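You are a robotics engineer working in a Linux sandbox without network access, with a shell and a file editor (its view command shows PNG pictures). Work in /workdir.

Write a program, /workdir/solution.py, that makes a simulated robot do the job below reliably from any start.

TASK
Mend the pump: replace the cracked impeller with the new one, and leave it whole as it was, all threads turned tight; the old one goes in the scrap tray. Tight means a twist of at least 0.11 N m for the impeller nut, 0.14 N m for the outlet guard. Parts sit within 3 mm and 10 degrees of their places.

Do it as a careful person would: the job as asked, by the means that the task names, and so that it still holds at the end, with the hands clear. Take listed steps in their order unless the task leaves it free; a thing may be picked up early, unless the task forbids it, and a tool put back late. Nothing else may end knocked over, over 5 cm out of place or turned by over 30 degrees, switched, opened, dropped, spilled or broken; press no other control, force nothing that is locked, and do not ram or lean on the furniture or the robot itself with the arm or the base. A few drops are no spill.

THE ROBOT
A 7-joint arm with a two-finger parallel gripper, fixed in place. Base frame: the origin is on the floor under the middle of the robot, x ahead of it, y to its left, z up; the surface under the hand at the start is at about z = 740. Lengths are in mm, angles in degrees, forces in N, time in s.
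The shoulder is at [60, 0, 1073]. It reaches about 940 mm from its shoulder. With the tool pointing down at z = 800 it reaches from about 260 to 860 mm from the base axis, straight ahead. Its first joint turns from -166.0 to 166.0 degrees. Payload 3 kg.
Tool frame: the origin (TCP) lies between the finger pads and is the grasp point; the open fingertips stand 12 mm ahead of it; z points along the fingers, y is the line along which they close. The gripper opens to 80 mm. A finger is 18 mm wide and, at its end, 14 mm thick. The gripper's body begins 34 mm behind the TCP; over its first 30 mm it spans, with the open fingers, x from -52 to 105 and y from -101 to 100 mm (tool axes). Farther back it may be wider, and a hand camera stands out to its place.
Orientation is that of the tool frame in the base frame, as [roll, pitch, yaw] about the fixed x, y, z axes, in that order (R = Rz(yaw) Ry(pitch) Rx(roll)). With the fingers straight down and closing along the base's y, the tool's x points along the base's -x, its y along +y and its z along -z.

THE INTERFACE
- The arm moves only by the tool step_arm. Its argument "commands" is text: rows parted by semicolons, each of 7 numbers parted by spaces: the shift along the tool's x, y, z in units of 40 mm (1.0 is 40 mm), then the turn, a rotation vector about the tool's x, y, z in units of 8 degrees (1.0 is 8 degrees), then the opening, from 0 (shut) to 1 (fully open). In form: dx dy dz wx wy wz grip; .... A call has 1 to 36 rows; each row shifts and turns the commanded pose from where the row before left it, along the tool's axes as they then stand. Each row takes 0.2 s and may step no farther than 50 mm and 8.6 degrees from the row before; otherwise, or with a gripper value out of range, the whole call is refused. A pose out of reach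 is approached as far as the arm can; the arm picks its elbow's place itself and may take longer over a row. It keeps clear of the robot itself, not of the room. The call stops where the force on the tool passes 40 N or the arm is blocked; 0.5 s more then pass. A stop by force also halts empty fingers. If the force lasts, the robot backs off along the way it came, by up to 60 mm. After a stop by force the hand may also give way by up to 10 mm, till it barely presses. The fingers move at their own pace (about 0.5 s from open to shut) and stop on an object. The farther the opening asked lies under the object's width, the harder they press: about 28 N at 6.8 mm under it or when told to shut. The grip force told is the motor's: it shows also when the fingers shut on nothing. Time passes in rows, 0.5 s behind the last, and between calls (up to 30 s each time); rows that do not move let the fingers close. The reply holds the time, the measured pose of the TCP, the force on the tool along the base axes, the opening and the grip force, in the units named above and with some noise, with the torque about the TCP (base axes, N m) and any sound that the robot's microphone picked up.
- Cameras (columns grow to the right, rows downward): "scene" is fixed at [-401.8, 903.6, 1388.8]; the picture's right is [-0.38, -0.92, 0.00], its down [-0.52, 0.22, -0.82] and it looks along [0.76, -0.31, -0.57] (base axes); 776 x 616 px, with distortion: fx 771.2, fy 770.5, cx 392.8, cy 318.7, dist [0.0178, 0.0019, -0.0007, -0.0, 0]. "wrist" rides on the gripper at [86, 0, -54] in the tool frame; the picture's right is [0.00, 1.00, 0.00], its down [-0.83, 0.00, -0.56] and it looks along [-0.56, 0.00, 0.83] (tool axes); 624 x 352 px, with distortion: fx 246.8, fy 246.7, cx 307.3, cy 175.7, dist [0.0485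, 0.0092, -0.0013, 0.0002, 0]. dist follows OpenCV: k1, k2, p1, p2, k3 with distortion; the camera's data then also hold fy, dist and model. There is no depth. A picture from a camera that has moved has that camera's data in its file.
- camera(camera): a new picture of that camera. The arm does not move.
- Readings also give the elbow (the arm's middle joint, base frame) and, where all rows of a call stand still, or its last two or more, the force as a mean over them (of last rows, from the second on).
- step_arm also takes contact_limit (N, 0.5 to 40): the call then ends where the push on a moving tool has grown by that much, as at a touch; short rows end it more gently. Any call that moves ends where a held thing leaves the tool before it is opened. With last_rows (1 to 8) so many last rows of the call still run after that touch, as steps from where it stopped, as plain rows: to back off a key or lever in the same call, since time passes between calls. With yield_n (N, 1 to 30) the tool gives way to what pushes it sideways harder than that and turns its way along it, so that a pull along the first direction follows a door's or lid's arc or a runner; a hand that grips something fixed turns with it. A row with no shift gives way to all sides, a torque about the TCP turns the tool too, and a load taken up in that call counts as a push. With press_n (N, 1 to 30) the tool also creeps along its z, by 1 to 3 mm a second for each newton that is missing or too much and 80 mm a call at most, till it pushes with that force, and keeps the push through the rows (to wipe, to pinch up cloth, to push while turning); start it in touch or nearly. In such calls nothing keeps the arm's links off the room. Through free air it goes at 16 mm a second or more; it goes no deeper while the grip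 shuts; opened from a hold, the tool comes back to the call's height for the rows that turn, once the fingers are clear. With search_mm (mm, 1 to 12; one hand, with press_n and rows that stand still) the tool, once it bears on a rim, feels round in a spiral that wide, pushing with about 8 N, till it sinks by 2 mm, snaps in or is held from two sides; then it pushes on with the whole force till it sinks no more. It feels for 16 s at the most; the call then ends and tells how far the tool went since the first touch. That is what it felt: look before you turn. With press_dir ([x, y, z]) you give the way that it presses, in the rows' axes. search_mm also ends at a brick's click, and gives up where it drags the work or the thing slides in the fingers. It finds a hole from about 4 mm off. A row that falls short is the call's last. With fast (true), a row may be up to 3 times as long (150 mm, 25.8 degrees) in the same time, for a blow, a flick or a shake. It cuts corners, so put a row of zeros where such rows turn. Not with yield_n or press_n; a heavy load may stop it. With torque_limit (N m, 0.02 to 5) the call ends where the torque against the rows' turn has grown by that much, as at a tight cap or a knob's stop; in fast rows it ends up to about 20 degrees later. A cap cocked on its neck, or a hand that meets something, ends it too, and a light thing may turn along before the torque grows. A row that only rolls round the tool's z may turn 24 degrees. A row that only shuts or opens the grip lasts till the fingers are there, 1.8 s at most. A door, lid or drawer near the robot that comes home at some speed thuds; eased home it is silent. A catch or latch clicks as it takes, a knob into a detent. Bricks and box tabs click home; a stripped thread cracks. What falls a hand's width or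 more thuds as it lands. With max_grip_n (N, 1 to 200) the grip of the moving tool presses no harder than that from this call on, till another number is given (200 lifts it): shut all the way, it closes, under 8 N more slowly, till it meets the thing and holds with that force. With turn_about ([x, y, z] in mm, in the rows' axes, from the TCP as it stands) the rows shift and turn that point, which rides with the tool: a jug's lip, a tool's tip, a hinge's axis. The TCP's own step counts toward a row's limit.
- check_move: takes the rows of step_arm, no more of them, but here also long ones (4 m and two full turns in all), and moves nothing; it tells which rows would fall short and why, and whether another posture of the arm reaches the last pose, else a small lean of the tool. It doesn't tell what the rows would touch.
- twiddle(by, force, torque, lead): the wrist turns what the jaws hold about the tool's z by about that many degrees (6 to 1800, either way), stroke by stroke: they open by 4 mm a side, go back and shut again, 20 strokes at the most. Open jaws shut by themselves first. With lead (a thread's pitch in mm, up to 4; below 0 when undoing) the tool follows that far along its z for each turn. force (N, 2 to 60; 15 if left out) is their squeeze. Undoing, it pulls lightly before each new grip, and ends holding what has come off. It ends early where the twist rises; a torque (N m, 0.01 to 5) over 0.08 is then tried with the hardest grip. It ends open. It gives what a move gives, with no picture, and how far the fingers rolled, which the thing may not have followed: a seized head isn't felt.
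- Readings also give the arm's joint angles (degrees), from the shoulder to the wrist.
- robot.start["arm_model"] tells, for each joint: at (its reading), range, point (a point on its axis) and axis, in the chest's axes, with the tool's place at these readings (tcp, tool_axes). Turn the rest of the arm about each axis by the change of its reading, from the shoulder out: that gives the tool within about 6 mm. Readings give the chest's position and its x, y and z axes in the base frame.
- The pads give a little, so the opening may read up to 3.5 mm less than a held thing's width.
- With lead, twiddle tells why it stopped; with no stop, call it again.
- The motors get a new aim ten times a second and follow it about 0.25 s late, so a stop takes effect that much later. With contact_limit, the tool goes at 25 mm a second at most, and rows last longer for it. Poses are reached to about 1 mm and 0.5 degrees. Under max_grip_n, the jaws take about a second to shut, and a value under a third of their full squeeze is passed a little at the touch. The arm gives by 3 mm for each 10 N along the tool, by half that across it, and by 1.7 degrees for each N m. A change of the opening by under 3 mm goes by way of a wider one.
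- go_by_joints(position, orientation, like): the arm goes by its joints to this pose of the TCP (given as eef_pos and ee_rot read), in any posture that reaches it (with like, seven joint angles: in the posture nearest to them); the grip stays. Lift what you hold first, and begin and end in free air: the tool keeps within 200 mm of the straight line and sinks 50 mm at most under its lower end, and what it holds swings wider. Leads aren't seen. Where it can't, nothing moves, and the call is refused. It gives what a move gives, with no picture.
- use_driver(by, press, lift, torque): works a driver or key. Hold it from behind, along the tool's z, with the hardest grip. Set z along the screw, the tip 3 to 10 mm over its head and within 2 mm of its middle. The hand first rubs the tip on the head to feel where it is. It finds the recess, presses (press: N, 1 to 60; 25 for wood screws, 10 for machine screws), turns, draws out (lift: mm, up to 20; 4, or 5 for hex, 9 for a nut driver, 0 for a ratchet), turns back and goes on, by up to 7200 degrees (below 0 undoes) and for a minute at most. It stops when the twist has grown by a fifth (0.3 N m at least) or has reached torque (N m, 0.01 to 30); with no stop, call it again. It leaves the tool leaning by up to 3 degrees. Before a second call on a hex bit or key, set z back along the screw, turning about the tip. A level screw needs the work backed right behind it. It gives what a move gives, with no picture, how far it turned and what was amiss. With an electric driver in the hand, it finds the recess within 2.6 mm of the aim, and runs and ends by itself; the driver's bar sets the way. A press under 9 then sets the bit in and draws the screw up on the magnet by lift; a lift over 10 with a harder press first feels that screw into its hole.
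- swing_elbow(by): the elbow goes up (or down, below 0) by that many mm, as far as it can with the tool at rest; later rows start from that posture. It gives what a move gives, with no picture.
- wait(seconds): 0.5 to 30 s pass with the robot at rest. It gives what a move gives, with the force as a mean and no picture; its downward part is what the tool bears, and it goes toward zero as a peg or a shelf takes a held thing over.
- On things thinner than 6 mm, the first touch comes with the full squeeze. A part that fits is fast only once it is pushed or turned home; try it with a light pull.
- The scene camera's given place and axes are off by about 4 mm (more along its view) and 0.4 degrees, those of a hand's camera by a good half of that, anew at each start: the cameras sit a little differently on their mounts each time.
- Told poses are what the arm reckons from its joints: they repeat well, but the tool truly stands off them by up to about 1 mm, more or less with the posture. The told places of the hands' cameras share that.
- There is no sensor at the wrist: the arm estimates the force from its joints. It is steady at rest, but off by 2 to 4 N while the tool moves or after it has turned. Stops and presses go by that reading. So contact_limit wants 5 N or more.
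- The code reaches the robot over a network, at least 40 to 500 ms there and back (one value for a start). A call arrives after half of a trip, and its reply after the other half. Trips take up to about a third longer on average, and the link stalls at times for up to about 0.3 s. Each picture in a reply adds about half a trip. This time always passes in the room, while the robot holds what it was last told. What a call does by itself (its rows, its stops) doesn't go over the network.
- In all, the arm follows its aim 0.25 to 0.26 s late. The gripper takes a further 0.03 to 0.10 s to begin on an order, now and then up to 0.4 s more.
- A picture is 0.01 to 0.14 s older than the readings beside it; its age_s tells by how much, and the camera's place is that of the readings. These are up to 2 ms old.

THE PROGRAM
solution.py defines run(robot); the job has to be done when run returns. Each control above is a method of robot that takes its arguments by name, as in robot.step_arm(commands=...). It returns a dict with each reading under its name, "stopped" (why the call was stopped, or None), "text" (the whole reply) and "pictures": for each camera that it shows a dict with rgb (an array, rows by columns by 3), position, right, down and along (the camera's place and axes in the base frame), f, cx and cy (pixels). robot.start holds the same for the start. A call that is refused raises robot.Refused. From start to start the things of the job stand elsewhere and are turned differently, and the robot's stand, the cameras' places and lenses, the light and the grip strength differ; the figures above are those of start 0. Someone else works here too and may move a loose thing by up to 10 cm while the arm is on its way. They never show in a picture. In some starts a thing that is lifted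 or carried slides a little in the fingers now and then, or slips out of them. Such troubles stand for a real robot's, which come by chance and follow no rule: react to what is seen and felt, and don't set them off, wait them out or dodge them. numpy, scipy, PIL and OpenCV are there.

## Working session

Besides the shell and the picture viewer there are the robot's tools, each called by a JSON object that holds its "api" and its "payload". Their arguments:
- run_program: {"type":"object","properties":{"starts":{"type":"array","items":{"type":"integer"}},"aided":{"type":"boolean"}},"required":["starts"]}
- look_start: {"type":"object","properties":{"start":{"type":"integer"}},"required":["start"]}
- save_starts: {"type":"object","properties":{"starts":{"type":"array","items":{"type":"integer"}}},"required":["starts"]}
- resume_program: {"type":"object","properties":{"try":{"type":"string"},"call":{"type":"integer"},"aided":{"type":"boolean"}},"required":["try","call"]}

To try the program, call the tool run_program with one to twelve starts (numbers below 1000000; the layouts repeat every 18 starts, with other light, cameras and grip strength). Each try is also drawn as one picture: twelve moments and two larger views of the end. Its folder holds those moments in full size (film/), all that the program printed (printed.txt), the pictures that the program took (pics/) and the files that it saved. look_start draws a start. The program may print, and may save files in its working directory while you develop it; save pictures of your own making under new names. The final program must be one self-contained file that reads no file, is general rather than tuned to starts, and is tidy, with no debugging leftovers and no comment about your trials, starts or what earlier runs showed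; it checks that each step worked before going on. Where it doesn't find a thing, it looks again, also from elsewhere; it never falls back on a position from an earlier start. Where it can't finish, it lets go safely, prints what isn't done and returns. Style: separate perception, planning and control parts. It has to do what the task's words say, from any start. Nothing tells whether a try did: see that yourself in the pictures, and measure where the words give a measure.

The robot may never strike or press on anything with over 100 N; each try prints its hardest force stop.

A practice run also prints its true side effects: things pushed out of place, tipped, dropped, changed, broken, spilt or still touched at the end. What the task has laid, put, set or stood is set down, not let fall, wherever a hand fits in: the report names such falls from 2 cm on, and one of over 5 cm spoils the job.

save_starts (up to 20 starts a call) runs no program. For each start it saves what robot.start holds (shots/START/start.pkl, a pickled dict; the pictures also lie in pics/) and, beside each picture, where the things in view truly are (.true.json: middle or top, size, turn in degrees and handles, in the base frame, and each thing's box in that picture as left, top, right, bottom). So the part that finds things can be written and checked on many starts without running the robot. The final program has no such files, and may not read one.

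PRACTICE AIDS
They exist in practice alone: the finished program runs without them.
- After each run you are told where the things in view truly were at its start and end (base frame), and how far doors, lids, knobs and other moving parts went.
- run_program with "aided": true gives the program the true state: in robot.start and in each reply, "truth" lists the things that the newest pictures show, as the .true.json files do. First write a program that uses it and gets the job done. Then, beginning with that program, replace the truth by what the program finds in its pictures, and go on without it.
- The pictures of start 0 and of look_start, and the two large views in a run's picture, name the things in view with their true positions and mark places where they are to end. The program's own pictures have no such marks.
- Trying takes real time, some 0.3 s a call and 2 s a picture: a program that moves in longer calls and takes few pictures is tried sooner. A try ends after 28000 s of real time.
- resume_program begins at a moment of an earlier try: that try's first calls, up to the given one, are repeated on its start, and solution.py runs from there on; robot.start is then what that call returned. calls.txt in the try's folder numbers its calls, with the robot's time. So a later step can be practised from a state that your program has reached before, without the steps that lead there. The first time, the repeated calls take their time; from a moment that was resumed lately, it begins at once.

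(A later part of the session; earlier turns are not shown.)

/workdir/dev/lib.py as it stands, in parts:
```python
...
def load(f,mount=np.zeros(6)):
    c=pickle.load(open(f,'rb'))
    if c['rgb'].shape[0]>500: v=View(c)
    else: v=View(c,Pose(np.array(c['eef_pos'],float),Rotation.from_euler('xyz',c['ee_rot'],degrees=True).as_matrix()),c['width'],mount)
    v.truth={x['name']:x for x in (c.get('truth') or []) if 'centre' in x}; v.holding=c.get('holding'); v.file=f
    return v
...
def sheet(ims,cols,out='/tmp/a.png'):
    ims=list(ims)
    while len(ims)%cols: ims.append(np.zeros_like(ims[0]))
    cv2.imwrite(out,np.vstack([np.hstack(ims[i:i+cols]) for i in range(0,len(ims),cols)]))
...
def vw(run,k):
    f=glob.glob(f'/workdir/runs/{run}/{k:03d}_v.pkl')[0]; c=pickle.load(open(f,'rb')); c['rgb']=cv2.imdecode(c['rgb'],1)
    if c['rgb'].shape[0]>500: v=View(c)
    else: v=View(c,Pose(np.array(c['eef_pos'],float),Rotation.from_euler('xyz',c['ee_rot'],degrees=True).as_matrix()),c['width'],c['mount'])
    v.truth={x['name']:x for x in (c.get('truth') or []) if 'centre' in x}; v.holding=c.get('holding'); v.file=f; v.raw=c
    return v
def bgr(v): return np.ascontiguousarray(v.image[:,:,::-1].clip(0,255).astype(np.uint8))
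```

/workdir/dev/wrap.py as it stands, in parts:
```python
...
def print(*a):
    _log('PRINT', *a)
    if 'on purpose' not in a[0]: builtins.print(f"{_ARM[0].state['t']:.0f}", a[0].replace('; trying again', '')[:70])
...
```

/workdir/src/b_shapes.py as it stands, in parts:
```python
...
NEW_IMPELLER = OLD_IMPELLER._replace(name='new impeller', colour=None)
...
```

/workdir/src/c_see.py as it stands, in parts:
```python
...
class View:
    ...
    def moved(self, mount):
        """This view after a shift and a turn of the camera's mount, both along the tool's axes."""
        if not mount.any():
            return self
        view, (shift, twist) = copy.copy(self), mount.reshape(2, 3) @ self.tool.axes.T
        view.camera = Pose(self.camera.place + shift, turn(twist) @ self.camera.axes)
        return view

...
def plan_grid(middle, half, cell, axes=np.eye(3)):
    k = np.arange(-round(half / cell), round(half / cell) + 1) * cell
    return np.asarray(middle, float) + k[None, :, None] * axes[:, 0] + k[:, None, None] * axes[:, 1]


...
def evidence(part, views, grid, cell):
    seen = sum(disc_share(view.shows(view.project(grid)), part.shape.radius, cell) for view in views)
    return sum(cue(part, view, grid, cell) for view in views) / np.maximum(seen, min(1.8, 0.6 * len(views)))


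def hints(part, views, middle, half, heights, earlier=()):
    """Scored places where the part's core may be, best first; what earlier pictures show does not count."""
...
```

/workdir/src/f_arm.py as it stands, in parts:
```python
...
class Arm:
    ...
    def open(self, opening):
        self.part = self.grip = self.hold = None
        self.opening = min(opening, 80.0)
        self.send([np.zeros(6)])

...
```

{"api": "run_program", "payload": {"starts": [11,6,14,15,16,17], "aided": true}}

```text
start 11: the program ran to its end; ended at 1605 s after 1013 calls; force stops 0; side effects: none; picture: runs/040_start11/film.png
truly, at the start (base frame, mm): new impeller middle [498.0, 230.0, 752.0], turned -19.0 degrees; impeller nut middle [325.0, 467.0, 839.0], turned -45.0 degrees; outlet guard middle [325.0, 467.0, 840.0], turned -45.0 degrees; cracked impeller middle [325.0, 467.0, 819.0], turned -45.0 degrees; scrap tray top [103.0, 574.0, 744.0], turned -59.0 degrees; pump unit leaflet middle [495.0, 621.0, 873.0], turned -35.0 degrees; green plug middle [561.0, 127.0, 747.0], turned 17.0 degrees; blue plug middle [529.0, 95.0, 747.0], turned 17.0 degrees; red plug middle [594.0, 160.0, 747.0], turned 17.0 degrees; yellow plug middle [626.0, 192.0, 747.0], turned 17.0 degrees
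truly, at the end (base frame, mm): new impeller middle [325.0, 467.0, 819.0], turned 6.0 degrees; impeller nut middle [373.0, 291.0, 747.0], turned -3.0 degrees; outlet guard middle [537.0, 362.0, 770.0], turned -20.0 degrees; cracked impeller middle [105.0, 572.0, 756.0], turned -70.0 degrees; scrap tray top [103.0, 573.0, 744.0], turned -59.0 degrees; pump unit leaflet middle [515.0, 644.0, 873.0], turned -43.0 degrees; scrap tray middle [103.0, 573.0, 755.0], turned -59.0 degrees; yellow plug middle [626.0, 192.0, 747.0], turned 17.0 degrees; red plug middle [594.0, 160.0, 747.0], turned 17.0 degrees
471 the impeller nut slipped out of the fingers
1602 The pump is mended.

start 6: the program ran to its end; ended at 1218 s after 756 calls; force stops 0; side effects: none; picture: runs/040_start6/film.png
truly, at the start (base frame, mm): new impeller middle [610.0, 364.0, 752.0], turned 107.0 degrees; impeller nut middle [396.0, 537.0, 839.0], turned -45.0 degrees; outlet guard middle [396.0, 537.0, 840.0], turned -45.0 degrees; cracked impeller middle [396.0, 537.0, 819.0], turned -45.0 degrees; scrap tray top [222.0, 676.0, 744.0], turned -21.0 degrees; blue plug middle [599.0, 166.0, 747.0], turned 17.0 degrees; green plug middle [632.0, 198.0, 747.0], turned 17.0 degrees; red plug middle [664.0, 231.0, 747.0], turned 17.0 degrees
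truly, at the end (base frame, mm): new impeller middle [396.0, 538.0, 819.0], turned 15.0 degrees; impeller nut middle [584.0, 494.0, 747.0], turned 32.0 degrees; outlet guard middle [450.0, 352.0, 770.0], turned -170.0 degrees; cracked impeller middle [221.0, 680.0, 756.0], turned -30.0 degrees; scrap tray top [222.0, 676.0, 744.0], turned -21.0 degrees; scrap tray middle [222.0, 676.0, 755.0], turned -21.0 degrees; pump unit leaflet middle [554.0, 801.0, 873.0], turned -32.0 degrees
940 the new impeller is not to be seen
1216 The pump is mended.

start 14: the program ran to its end; ended at 1813 s after 1056 calls; force stops 0; side effects: none; picture: runs/040_start14/film.png
truly, at the start (base frame, mm): new impeller middle [482.0, 618.0, 752.0], turned -52.0 degrees; impeller nut middle [361.0, 714.0, 839.0], turned -45.0 degrees; outlet guard middle [361.0, 714.0, 840.0], turned -45.0 degrees; cracked impeller middle [361.0, 714.0, 819.0], turned -45.0 degrees; scrap tray top [176.0, 789.0, 744.0], turned -53.0 degrees
truly, at the end (base frame, mm): new impeller middle [482.0, 618.0, 752.0], turned -52.0 degrees; impeller nut middle [454.0, 818.0, 751.0], turned -131.0 degrees; outlet guard middle [433.0, 486.0, 770.0], turned 70.0 degrees; cracked impeller middle [361.0, 714.0, 819.0], turned -45.0 degrees; scrap tray top [176.0, 789.0, 744.0], turned -53.0 degrees; yellow plug middle [661.0, 440.0, 747.0], turned 17.0 degrees; red plug middle [629.0, 407.0, 747.0], turned 17.0 degrees; green plug middle [596.0, 375.0, 747.0], turned 17.0 degrees; blue plug middle [564.0, 342.0, 747.0], turned 17.0 degrees; pump unit leaflet middle [578.0, 931.0, 873.0], turned -59.0 degrees
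562 the impeller nut is not to be seen
740 the impeller nut is not to be seen
938 the impeller nut is not to be seen
1117 the impeller nut is not to be seen
1298 the impeller nut is not to be seen
1440 the impeller nut is not to be seen
1627 the impeller nut is not to be seen
1809 the impeller nut is not to be seen
1812 Stopped: too much trouble with the impeller nut. Not done: take the im

start 15: the program ran to its end; ended at 1006 s after 690 calls; force stops 0; side effects: none; picture: runs/040_start15/film.png
truly, at the start (base frame, mm): new impeller middle [414.0, 451.0, 752.0], turned -179.0 degrees; impeller nut middle [290.0, 643.0, 839.0], turned -45.0 degrees; outlet guard middle [290.0, 643.0, 840.0], turned -45.0 degrees; cracked impeller middle [290.0, 643.0, 819.0], turned -45.0 degrees; scrap tray top [80.0, 801.0, 744.0], turned -18.0 degrees; blue plug middle [493.0, 272.0, 747.0], turned 17.0 degrees; green plug middle [526.0, 304.0, 747.0], turned 17.0 degrees
truly, at the end (base frame, mm): outlet guard middle [486.0, 547.0, 770.0], turned 150.0 degrees; cracked impeller middle [82.0, 653.0, 756.0], turned -74.0 degrees; scrap tray top [119.0, 642.0, 744.0], turned 16.0 degrees; scrap tray middle [119.0, 642.0, 755.0], turned 16.0 degrees
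532 the arm finds no pose for its hand
551 something is in the hand's way
654 the jaws missed the cracked impeller
703 the jaws missed the cracked impeller
760 the jaws missed the cracked impeller
818 the jaws missed the cracked impeller
879 the jaws missed the cracked impeller
936 the jaws missed the cracked impeller
1001 the jaws missed the cracked impeller
1003 Stopped: too much trouble with the cracked impeller. Not done: put the

start 16: the program ran to its end; ended at 2743 s after 1857 calls; force stops 0; side effects: none; picture: runs/040_start16/film.png
truly, at the start (base frame, mm): new impeller middle [560.0, 344.0, 752.0], turned -140.0 degrees; impeller nut middle [325.0, 537.0, 839.0], turned -45.0 degrees; outlet guard middle [325.0, 537.0, 840.0], turned -45.0 degrees; cracked impeller middle [325.0, 537.0, 819.0], turned -45.0 degrees; scrap tray top [132.0, 725.0, 744.0], turned -17.0 degrees; blue plug middle [529.0, 166.0, 747.0], turned 17.0 degrees; green plug middle [561.0, 198.0, 747.0], turned 17.0 degrees
truly, at the end (base frame, mm): new impeller middle [325.0, 538.0, 819.0], turned -105.0 degrees; impeller nut middle [124.0, 574.0, 747.0], turned -64.0 degrees; outlet guard middle [467.0, 283.0, 770.0], turned 137.0 degrees; cracked impeller middle [133.0, 727.0, 756.0], turned -30.0 degrees; scrap tray top [132.0, 725.0, 744.0], turned -17.0 degrees; pump unit leaflet middle [536.0, 642.0, 873.0], turned -47.0 degrees; scrap tray middle [132.0, 725.0, 755.0], turned -17.0 degrees
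851 the impeller nut cannot be stood upright
1341 the impeller nut cannot be stood upright
1840 the impeller nut cannot be stood upright
2141 the impeller nut slipped out of the fingers
2213 the impeller nut slipped out of the fingers
2334 the impeller nut slipped out of the fingers
2740 The pump is mended.

start 17: the program ran to its end; ended at 719 s after 509 calls; force stops 0; side effects: none; picture: runs/040_start17/film.png
truly, at the start (base frame, mm): new impeller middle [633.0, 529.0, 752.0], turned 158.0 degrees; impeller nut middle [360.0, 644.0, 839.0], turned -45.0 degrees; outlet guard middle [360.0, 644.0, 840.0], turned -45.0 degrees; cracked impeller middle [360.0, 644.0, 819.0], turned -45.0 degrees; scrap tray top [246.0, 827.0, 744.0], turned -25.0 degrees
truly, at the end (base frame, mm): new impeller middle [361.0, 644.0, 819.0], turned 134.0 degrees; impeller nut middle [169.0, 684.0, 747.0], turned 69.0 degrees; outlet guard middle [454.0, 449.0, 770.0], turned 150.0 degrees; cracked impeller middle [243.0, 828.0, 756.0], turned -50.0 degrees; scrap tray top [246.0, 827.0, 744.0], turned -25.0 degrees; scrap tray middle [246.0, 827.0, 755.0], turned -25.0 degrees; pump unit leaflet middle [541.0, 896.0, 873.0], turned -58.0 degrees
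716 The pump is mended.
```

```bash
cd /workdir; cat > dev/lg.sh <<'E'
#!/bin/bash
# lg.sh run from to [regex]
grep -v -E "widths|stands_fast" /workdir/runs/$1/log.txt | awk -v a=$2 -v b=$3 '$1>=a && $1<=b' | grep -E "${4:-DROP|PRINT|find_lying|choose|seize|lower|feel  True|SHORT}" | grep -v "on purpose" | sed -E 's/ [0-9.]+s w/ w/; s/; trying again//; s/ z[0-9.]+//; s/(outlet|impeller|cracked|new) (guard|nut|impeller)/\2/; s/\.0([],])/\1/g; s/ yaw -?[0-9.]+//g' | cut -c1-150
E
chmod +x dev/lg.sh; echo S14; dev/lg.sh 040_start14 250 570 | tail -12;  echo S15; dev/lg.sh 040_start15 440 710; echo S16; dev/lg.sh 040_start16 300 720 "DROP|PRINT|find_lying|choose|seize"
```

```text
S14
  346.1 feel  True #24 w23.2 
  357.0 seize nut None #24 w22.8 TRUE [361, 714] [837, 851] tilt 0
  366.6 feel  True #24 w22.4 
  377.4 seize nut None #24 w22.0 TRUE [361, 714] [837, 851] tilt 0
  391.0 choose  (<[372.9 549.7 753.8] tw -0 lean 0> grip22.5) #25 w22.0 
  396.4 DROP nut from pump 3 TRUE [454, 818] [740, 762] tilt 90
  429.2 find_lying nut (0.40 <[448.2 811.6 751.2] tilt 90>) #32 w40.3 TRUE [454, 818] [740, 762] tilt 90
  478.9 find_lying nut (0.43 <[458.3 826.3 750.9] tilt 85>) #41 w40.3 TRUE [454, 818] [740, 762] tilt 90
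  500.1 find_lying nut (0.00 <[808.6 803.9 793.4] tilt 11>) #44 w40.3 TRUE [454, 818] [740, 762] tilt 90
  543.9 find_lying nut (0.30 <[635.1 410.7 750.9] tilt 85>) #51 w40.3 TRUE [454, 818] [740, 762] tilt 90
  562.5 find_lying nut (0.11 <[677.8 849.  907.7] tilt 135>) #54 w40.3 TRUE [454, 818] [740, 762] tilt 90
  562.5 PRINT the nut is not to be seen
S15
  445.4 seize impeller None #33 w19.2 TRUE [290, 644] [807, 832] tilt 0
  450.2 choose  (<[ 81.  799.  771.9] tw 2 lean 6> grip19) #33 w19.2 
  455.9 DROP impeller from pump 231 TRUE [52, 819] [744, 769] tilt 180
  476.4 find_lying impeller (0.65 <[ 51.  818.5 769. ] tilt 180>) #39 w37.1 TRUE [52, 819] [744, 769] tilt 180
  476.4 choose  (<[ 50.5 817.2 768.4] tw -23 lean 12> grip72) #39 w37.1 
  513.8 seize impeller None #41 w71.0 TRUE [54, 818] [744, 769] tilt 180
  519.4 choose  (<[ 80.7 800.1 770.3] tw 41 lean 6> grip72) #41 w71.0 
  532.4 PRINT the arm finds no pose for its hand
  537.9 choose  (<[ 90.9 652.5 767.4] tw 13 lean 6> grip72) #45 w70.7 
  551.1 PRINT something is in the hand's way
  572.0 find_lying impeller (0.67 <[ 83.8 647.4 783.8] tilt 156>) #50 w80.0 TRUE [90, 650] [745, 796] tilt 155
  572.0 choose  (<[ 85.4 649.2 783.8] tw -40 lean 11> grip72) #50 w80.0 
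  603.4 feel  True #52 w80.0 
  624.8 find_lying impeller (0.67 <[ 83.6 648.1 783.8] tilt 156>) #57 w80.0 TRUE [90, 650] [745, 796] tilt 156
  624.8 choose  (<[ 86.  647.7 783.8] tw 84 lean 12> grip72) #57 w80.0 
  653.9 PRINT the jaws missed the impeller
  677.0 find_lying impeller (0.59 <[ 81.3 652.8 757.4] tilt 0>) #64 w17.9 TRUE [82, 653] [744, 769] tilt 180
  677.0 choose  (<[ 81.3 652.8 784.4] tw -2 lean 0> grip19) #64 w17.9 
  702.8 PRINT the jaws missed the impeller
S16
  304.2 seize nut None #23 w22.7 TRUE [325, 537] [836, 850] tilt 0
  323.2 seize nut None #23 w23.0 TRUE [325, 537] [837, 851] tilt 0
  338.6 seize nut None #23 w22.4 TRUE [325, 537] [837, 851] tilt 0
  351.8 choose  (<[124.2 573.9 754.1] tw -4 lean 0> grip22.5) #24 w22.1 
  356.5 DROP nut from pump 2 TRUE [300, 358] [740, 754] tilt 180
  385.5 find_lying nut (0.02 <[315.9 382.7 774.2] tilt 30>) #31 w39.4 TRUE [300, 358] [740, 754] tilt 180
  415.2 find_lying nut (0.80 <[299.7 357.7 754.5] tilt 180>) #36 w39.4 TRUE [300, 358] [740, 754] tilt 180
  415.2 choose  (<[299.7 357.7 754.5] tw 64 lean 0> grip20.5) #36 w39.4 
  434.6 seize nut None #38 w22.4 TRUE [299, 358] [740, 754] tilt 180
  440.3 choose  (<[118.9 572.5 758.3] tw 106 lean 50> grip20.5) #38 w22.4 
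  490.9 find_lying nut (0.79 <[128.7 576.4 754.5] tilt 180>) #43 w29.4 TRUE [129, 577] [740, 754] tilt 180
  490.9 choose  (<[128.7 576.4 754.5] tw -3 lean 0> grip20.5) #43 w29.4 
  515.5 seize nut None #45 w22.7 TRUE [129, 576] [740, 754] tilt 180
  521.3 choose  (<[118.9 572.4 758.7] tw 106 lean 50> grip20.5) #45 w21.9 
  570.1 find_lying nut (0.77 <[130.3 573.1 754.5] tilt 180>) #50 w28.9 TRUE [130, 573] [740, 754] tilt 180
  570.1 choose  (<[130.3 573.1 754.5] tw 27 lean 0> grip20.5) #50 w28.9 
  595.4 seize nut None #52 w22.1 TRUE [130, 573] [740, 754] tilt 180
  601.1 choose  (<[119.6 572.6 757.8] tw 106 lean 48> grip20.5) #52 w22.1 
  646.2 find_lying nut (0.78 <[133.3 572.9 754.5] tilt 180>) #57 w29.2 TRUE [133, 573] [740, 754] tilt 180
  646.2 choose  (<[133.3 572.9 754.5] tw 27 lean 0> grip20.5) #57 w29.2 
  668.6 seize nut None #59 w22.1 TRUE [133, 573] [740, 754] tilt 180
  674.5 choose  (<[118.9 572.4 757.6] tw 106 lean 48> grip20.5) #59 w22.1 
```

```bash
cd /workdir; echo S6; dev/lg.sh 040_start6 600 1050 "DROP|PRINT|find_lying" | tail -11; echo S16; dev/lg.sh 040_start16 2050 2480 "DROP|PRINT|find_lying|choose|seize"; echo S11;  dev/lg.sh 040_start11 330 800 "DROP|PRINT|find_lying|choose|seize" | tail -16; grep -B6 -A1 -m1 "track_tray" runs/040_start17/log.txt | cut -c1-100 | tail -4
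```

```text
S6
  766.7 find_lying impeller (0.43 <[635.6 654.4 775.3] tilt 115>) #93 w37.3 TRUE [485, 602] [740, 765] tilt 0
  787.1 find_lying impeller (0.45 <[600.7 653.2 770.8] tilt 70>) #96 w37.3 TRUE [485, 602] [740, 765] tilt 0
  813.5 find_lying impeller (0.28 <[621.7 263.3 852.6] tilt 108>) #99 w37.3 TRUE [485, 602] [740, 765] tilt 0
  856.2 find_lying impeller (0.36 <[212.1 722.7 789. ] tilt 51>) #106 w37.3 TRUE [485, 602] [740, 765] tilt 0
  883.3 find_lying impeller (0.32 <[644.5 218.6 844.8] tilt 88>) #109 w37.3 TRUE [485, 602] [740, 765] tilt 0
  914.6 find_lying impeller (0.29 <[172.6 625.4 779.2] tilt 90>) #112 w37.3 TRUE [485, 602] [740, 765] tilt 0
  939.6 find_lying impeller (0.26 <[304.4 615.4 867.1] tilt 106>) #115 w37.3 TRUE [485, 602] [740, 765] tilt 0
  939.6 PRINT the impeller is not to be seen
  978.2 find_lying impeller (0.28 <[358.8 606.5 924.4] tilt 70>) #121 w55.1 TRUE [485, 602] [740, 765] tilt 0
 1018.5 find_lying impeller (0.37 <[157.4 741.5 775.2] tilt 92>) #126 w55.1 TRUE [485, 602] [740, 765] tilt 0
 1044.2 find_lying impeller (0.41 <[394.6 777.8 770.1] tilt 68>) #129 w55.1 TRUE [485, 602] [740, 765] tilt 0
S16
 2051.0 seize nut None #178 w22.7 TRUE [135, 577] [740, 754] tilt 180
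 2056.8 choose  (<[119.1 572.5 758. ] tw 106 lean 48> grip20.5) #178 w22.7 
 2107.4 find_lying nut (0.77 <[126.  573.5 754.5] tilt 180>) #183 w28.6 TRUE [126, 574] [740, 754] tilt 180
 2107.4 choose  (<[126.  573.5 754.5] tw -3 lean 0> grip20.5) #183 w28.6 
 2128.7 seize nut None #185 w22.7 TRUE [127, 574] [740, 754] tilt 180
 2134.4 choose  (<[118.8 572.4 757.9] tw 106 lean 48> grip20.5) #185 w22.7 
 2140.8 PRINT the nut slipped out of the fingers
 2176.8 find_lying nut (0.84 <[177.6 603.8 740.5] tilt 0>) #190 w28.9 TRUE [177, 604] [740, 754] tilt 0
 2176.8 choose  (<[177.6 603.8 754. ] tw -89 lean 0> grip22.5) #190 w28.9 
 2206.8 seize nut None #192 w23.0 TRUE [177, 604] [740, 754] tilt 0
 2212.9 PRINT the nut slipped out of the fingers
 2237.5 find_lying nut (0.84 <[177.8 603.2 740.5] tilt 0>) #197 w40.0 TRUE [178, 603] [740, 754] tilt 0
 2237.5 choose  (<[177.8 603.2 754. ] tw -89 lean 0> grip22.5) #197 w40.0 
 2267.4 seize nut None #199 w22.1 TRUE [178, 603] [740, 754] tilt 0
 2273.2 choose  (<[124.  574.1 754. ] tw -4 lean 0> grip22.5) #200 w22.1 
 2276.6 DROP nut from pump 175 TRUE [176, 604] [740, 754] tilt 0
 2304.1 find_lying nut (0.86 <[176.5 603.9 740.5] tilt 0>) #206 w40.0 TRUE [176, 604] [740, 754] tilt 0
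 2304.1 choose  (<[176.5 603.9 754. ] tw -89 lean 0> grip22.5) #206 w40.0 
 2327.9 seize nut None #208 w21.9 TRUE [176, 604] [740, 754] tilt 0
 2333.7 PRINT the nut slipped out of the fingers
 2362.7 find_lying nut (0.85 <[176.8 603.5 740.5] tilt 0>) #213 w40.0 TRUE [177, 604] [740, 754] tilt 0
 2362.7 choose  (<[176.8 603.5 754. ] tw -89 lean 0> grip22.5) #213 w40.0 
 2391.8 seize nut None #215 w22.1 TRUE [177, 604] [740, 754] tilt 0
 2397.5 choose  (<[124.2 573.2 753.8] tw -4 lean 0> grip22.5) #216 w22.1 
 2418.7 choose  (<[325.3 537.4 834.2] tw 1 lean 0> grip19) #217 w40.2 
 2444.2 seize impeller None #219 w18.9 TRUE [325, 537] [807, 832] tilt 0
 2449.3 choose  (<[132.9 727.3 771.7] tw -4 lean 0> grip19) #219 w18.9 
 2453.6 DROP impeller from pump 0 TRUE [325, 537] [807, 832] tilt 0
 2460.3 choose  (<[325.3 537.4 833.7] tw 1 lean 0> grip19) #221 w37.3 
 2473.0 seize impeller None #223 w18.9 TRUE [325, 537] [807, 832] tilt 0
 2478.1 choose  (<[132.9 727.5 771.6] tw -4 lean 0> grip19) #223 w18.9 
S11
  497.2 find_lying nut (0.77 <[331.7 440.8 831.6] tilt 161>) #42 w29.1 TRUE [334, 440] [814, 835] tilt 162
  497.2 choose  (<[333.5 439.3 835. ] tw 72 lean 0> grip20.5) #42 w29.1 
  518.0 seize nut None #44 w22.2 TRUE [334, 440] [814, 835] tilt 161
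  523.1 choose  (<[380.6 293.9 759.7] tw -33 lean 48> grip20.5) #44 w22.2 
  575.0 find_lying nut (0.74 <[386.6 293.  751.4] tilt 91>) #49 w29.3 TRUE [380, 292] [737, 766] tilt 90
  575.0 choose  (<[380.4 291.1 758.6] tw -32 lean 9> grip22.5) #49 w29.3 
  608.9 seize nut None #51 w22.0 TRUE [380, 292] [737, 766] tilt 90
  615.0 choose  (<[373.4 292.9 758.6] tw 37 lean 6> grip22.5) #51 w22.0 
  659.5 find_lying nut (0.77 <[376.6 297.5 751.1] tilt 90>) #56 w40.1 TRUE [376, 290] [737, 766] tilt 90
  659.5 choose  (<[375.5 288.2 759.2] tw 36 lean 22> grip22.5) #56 w40.1 
  690.6 seize nut None #58 w22.4 TRUE [375, 291] [737, 766] tilt 90
  697.1 choose  (<[379.4 293.4 754.9] tw -33 lean 44> grip22.5) #58 w22.4 
  750.9 find_lying nut (0.86 <[378.8 293.5 740. ] tilt 0>) #63 w40.5 TRUE [379, 293] [740, 754] tilt 0
  750.9 choose  (<[378.8 293.5 753.5] tw 27 lean 0> grip22.5) #63 w40.5 
  782.9 seize nut None #65 w21.9 TRUE [380, 293] [740, 754] tilt 0
  788.8 choose  (<[373.  292.  753.7] tw 27 lean 0> grip22.5) #66 w21.9 
  601.4 feel  False #48 4.5s w18.9 z801.2 
  603.1 choose  (<[242.2 823.6 770.8] tw -8 lean 20> grip19) #48 0.3s w18.9 z884.0 
  604.8 track_tray  (0.74 <[242.7 825.3 740.1] tilt 0 yaw 154>) #49 0.0s w18.9 z884.2 
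  615.8 feel  True #49 3.1s w18.9 z770.9 
```

```bash
cd /workdir; cat > dev/moved.py <<'E'
import sys,glob,pickle,numpy as np
# moved.py run...: when did bystanders move
for run in sys.argv[1:]:
    last={}
    for f in sorted(glob.glob(f'{run}/*_v.pkl')):
        c=pickle.load(open(f,'rb'))
        for x in c.get('truth') or []:
            if 'centre' in x and not any(w in x['name'] for w in ('impeller','guard')):
                p=np.array(x['centre'])
                if x['name'] in last and np.linalg.norm(p-last[x['name']][0])>4: print(run[-12:],x['name'],last[x['name']][0][:2],'->',p[:2],'pics',last[x['name']][1],f[-9:-6],'call',c['call'])
                last[x['name']]=p,f[-9:-6]
E
python3 dev/moved.py runs/040_start* runs/035_start* runs/034_start*; grep -E "DROP new|examine new" runs/040_start6/log.txt | cut -c1-110 | head -5; grep -E "find_lying new" runs/040_start6/log.txt | head -1 | cut -c1-100
```

```text
/040_start11 pump unit leaflet [495. 621.] -> [506. 634.] pics 100 101 call 726
/040_start11 pump unit leaflet [506. 634.] -> [511. 640.] pics 101 102 call 729
/040_start11 pump unit leaflet [511. 640.] -> [514. 643.] pics 102 103 call 737
/040_start15 scrap tray [ 80. 801.] -> [115. 813.] pics 041 042 call 342
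/040_start15 scrap tray [115. 813.] -> [424. 390.] pics 042 043 call 345
/040_start15 scrap tray [424. 390.] -> [287. 534.] pics 043 044 call 347
/040_start15 scrap tray [287. 534.] -> [148. 681.] pics 044 045 call 349
/040_start15 scrap tray [148. 681.] -> [125. 643.] pics 045 046 call 358
/040_start15 scrap tray [125. 643.] -> [119. 642.] pics 059 060 call 433
/035_start13 pump unit leaflet [413. 733.] -> [434. 756.] pics 028 029 call 184
  560.0 DROP new impeller from pump 165 TRUE [539.0, 423.0] [740.0, 765.0] yaw 107.0 tilt 0
  568.4 > examine new impeller [539.1 424.4 744.9]
  625.5 DROP new impeller from pump 4 TRUE [485.0, 602.0] [740.0, 765.0] yaw 135.0 tilt 0
  639.4 > examine new impeller [519.6 652.3 852.9]
  675.0 > examine new impeller [153.6 709.3 744.9]
  581.7 find_lying new impeller (0.76 <[538.7 422.7 739.9] tilt 0 yaw 107>) #65 11.3s w37.0 z840.4 T
```

```bash
cd /workdir; awk '$1>=715 && $1<=740' runs/040_start11/moves.txt | cut -c1-135 | sed -n '1~2p'; grep -E "#(99|100|101|102|103) " runs/040_start11/log.txt | cut -c1-140 | head -5; grep -E "#(28|29) " runs/035_start13/log.txt | cut -c1-140 | head -5;  grep "examine" runs/035_start13/log.txt | head -3; cat > /tmp/t1.py <<'E'
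exec(open('/workdir/dev/lib.py').read())
import re
ks=[int(m) for m in re.findall(r'#(\d+)',''.join(l for l in open('/workdir/runs/040_start6/log.txt') if 600<float(l.split()[0])<660))]; print(ks)
k=ks[-1]; vs=[vw('040_start6',j) for j in (k-4,k-3)]
print([(round(s,2),p) for s,p in hints(NEW_IMPELLER,vs,np.array([396,537,850.]),130,740+np.arange(5,125,9.0))[:5]])
print(evidence(NEW_IMPELLER,vs,plan_grid([485,602,747],90,3.0),3.0)[27:34,27:34].max())
sheet([bgr(v) for v in vs]+[bgr(vw('040_start11',j)) for j in (100,101)],2)
E
python3 /tmp/t1.py
```

```text
715 1097.8 step_arm [174. 779. 937.] [180.  -0.  81.] J[ -80.  -62.  142.   50.   34.   77. -191.] E1165 F[0.8, 0.5, -1.5] w80.0 
717 1101.5 step_arm [234. 675. 937.] [180.   0. -50.] J[-62. -51. 122.  87.  45.  68. -78.] E1239 F[0.2, -1.4, -2.7] w80.0 
719 1104.2 step_arm [235. 675. 938.] [-180.   36.  -50.] J[ -71.  -38.  134.  102.   76.   56. -106.] E1287 F[-1.2, -1.0, -1.5] w80.0 
721 1111.2 step_arm [234. 675. 804.] [180.  36. -51.] J[ -77.  -51.  142.   98.   90.   52. -116.] E1219 F[0.4, -0.4, -0.8] w80.0 
723 1113.1 step_arm [234. 674. 803.] [-180.   36.  -51.] J[ -77.  -51.  142.   98.   90.   52. -117.] E1220 F[-1.1, 0.5, 0.6] w80.0 
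725 1115.0 step_arm [235. 674. 804.] [-180.   36.  -50.] J[ -77.  -51.  142.   98.   89.   53. -116.] E1219 F[-0.5, -0.2, -2.0] w80.0 
728 1118.5 step_arm [222. 687. 780.] [180.  36. -51.] J[ -76.  -56.  141.   95.   93.   53. -116.] E1195 F[1.9, 0.7, 0.2] w80.0 
731 1120.8 step_arm [222. 688. 778.] [-180.   36.  -50.] J[ -76.  -57.  141.   94.   93.   53. -116.] E1193 F[-1.5, -0.3, 0.8] w80.0 
733 1124.6 step_arm [225. 683. 788.] [-180.   36.  -50.] J[ -75.  -55.  140.   96.   93.   54. -116.] E1201 F[-0.9, 0.4, 0.7] w80.0 
735 1128.9 step_arm [226. 683. 940.] [180.   0. -51.] J[-61. -54. 119.  85.  48.  70. -78.] E1227 F[0.3, -0.5, 1.9] w80.0 
738 1133.1 step_arm [172. 780. 940.] [-180.    0.   -8.] J[ -75.  -67.  127.   49.   49.   81. -105.] E1152 F[0.0, 0.6, 2.6] w80.0 
 1082.9 find_lying new impeller (0.65 <[213.  700.1 765. ] tilt 180 yaw -129>) #100 12.8s w80.0 z858.4 TRUE [213.0, 700.0] [740.0, 765.0] ya
 1082.9 locate new impeller <[213.  700.1 765. ] tilt 180 yaw -129> #100 30.5s w80.0 z858.4 TRUE [213.0, 700.0] [740.0, 765.0] yaw -172.0 ti
 1082.9 choose  (<[215.4 697.1 763.3] tw 52 lean 36> grip72) #100 6.2s w80.0 z858.4 
 1115.0 track new impeller (0.50 <[211.4 700.2 765. ] tilt 180 yaw -129>) #101 TRUE [213.0, 700.0] [740.0, 765.0] yaw -172.0 tilt 180
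 1118.5 track new impeller (0.53 <[212.  699.9 765.3] tilt 180 yaw -128>) #102 TRUE [213.0, 700.0] [740.0, 765.0] yaw -172.0 tilt 180
  217.3 track outlet guard (0.74 <[539.6 458.5 800.9] tilt 180 yaw -132>) #28 TRUE [539.0, 459.0] [740.0, 800.0] yaw 136.0 tilt 180
  225.6 feel  False #28 1.5s w27.9 z798.3 
  226.7 seize outlet guard None #28 0.7s w5.1 z799.1 TRUE [541.0, 459.0] [740.0, 801.0] yaw 138.0 tilt 180
  230.7 feel  False #28 3.4s w5.1 z827.8 
  232.5 free_spot outlet guard [601.3 468.2 740.3] #28 0.1s w5.1 z942.4 TRUE [541.0, 458.0] [883.0, 945.0] yaw 138.0 tilt 179
  124.2 > examine outlet guard [541.2 456.6 799.3]
  182.5 > examine outlet guard [538.7 458.3 799.3]
  261.0 > examine outlet guard [593.1 486.6 790.3]
[66, 67, 67, 67, 67, 68, 70, 75]
[(np.float32(0.39), array([486., 606., 745.])), (np.float32(0.37), array([519., 651., 853.])), (np.float32(0.34), array([417., 654., 862.])), (np.float32(0.31), array([474., 468., 835.])), (np.float32(0.3), array([333., 663., 862.]))]
0.39082608
```

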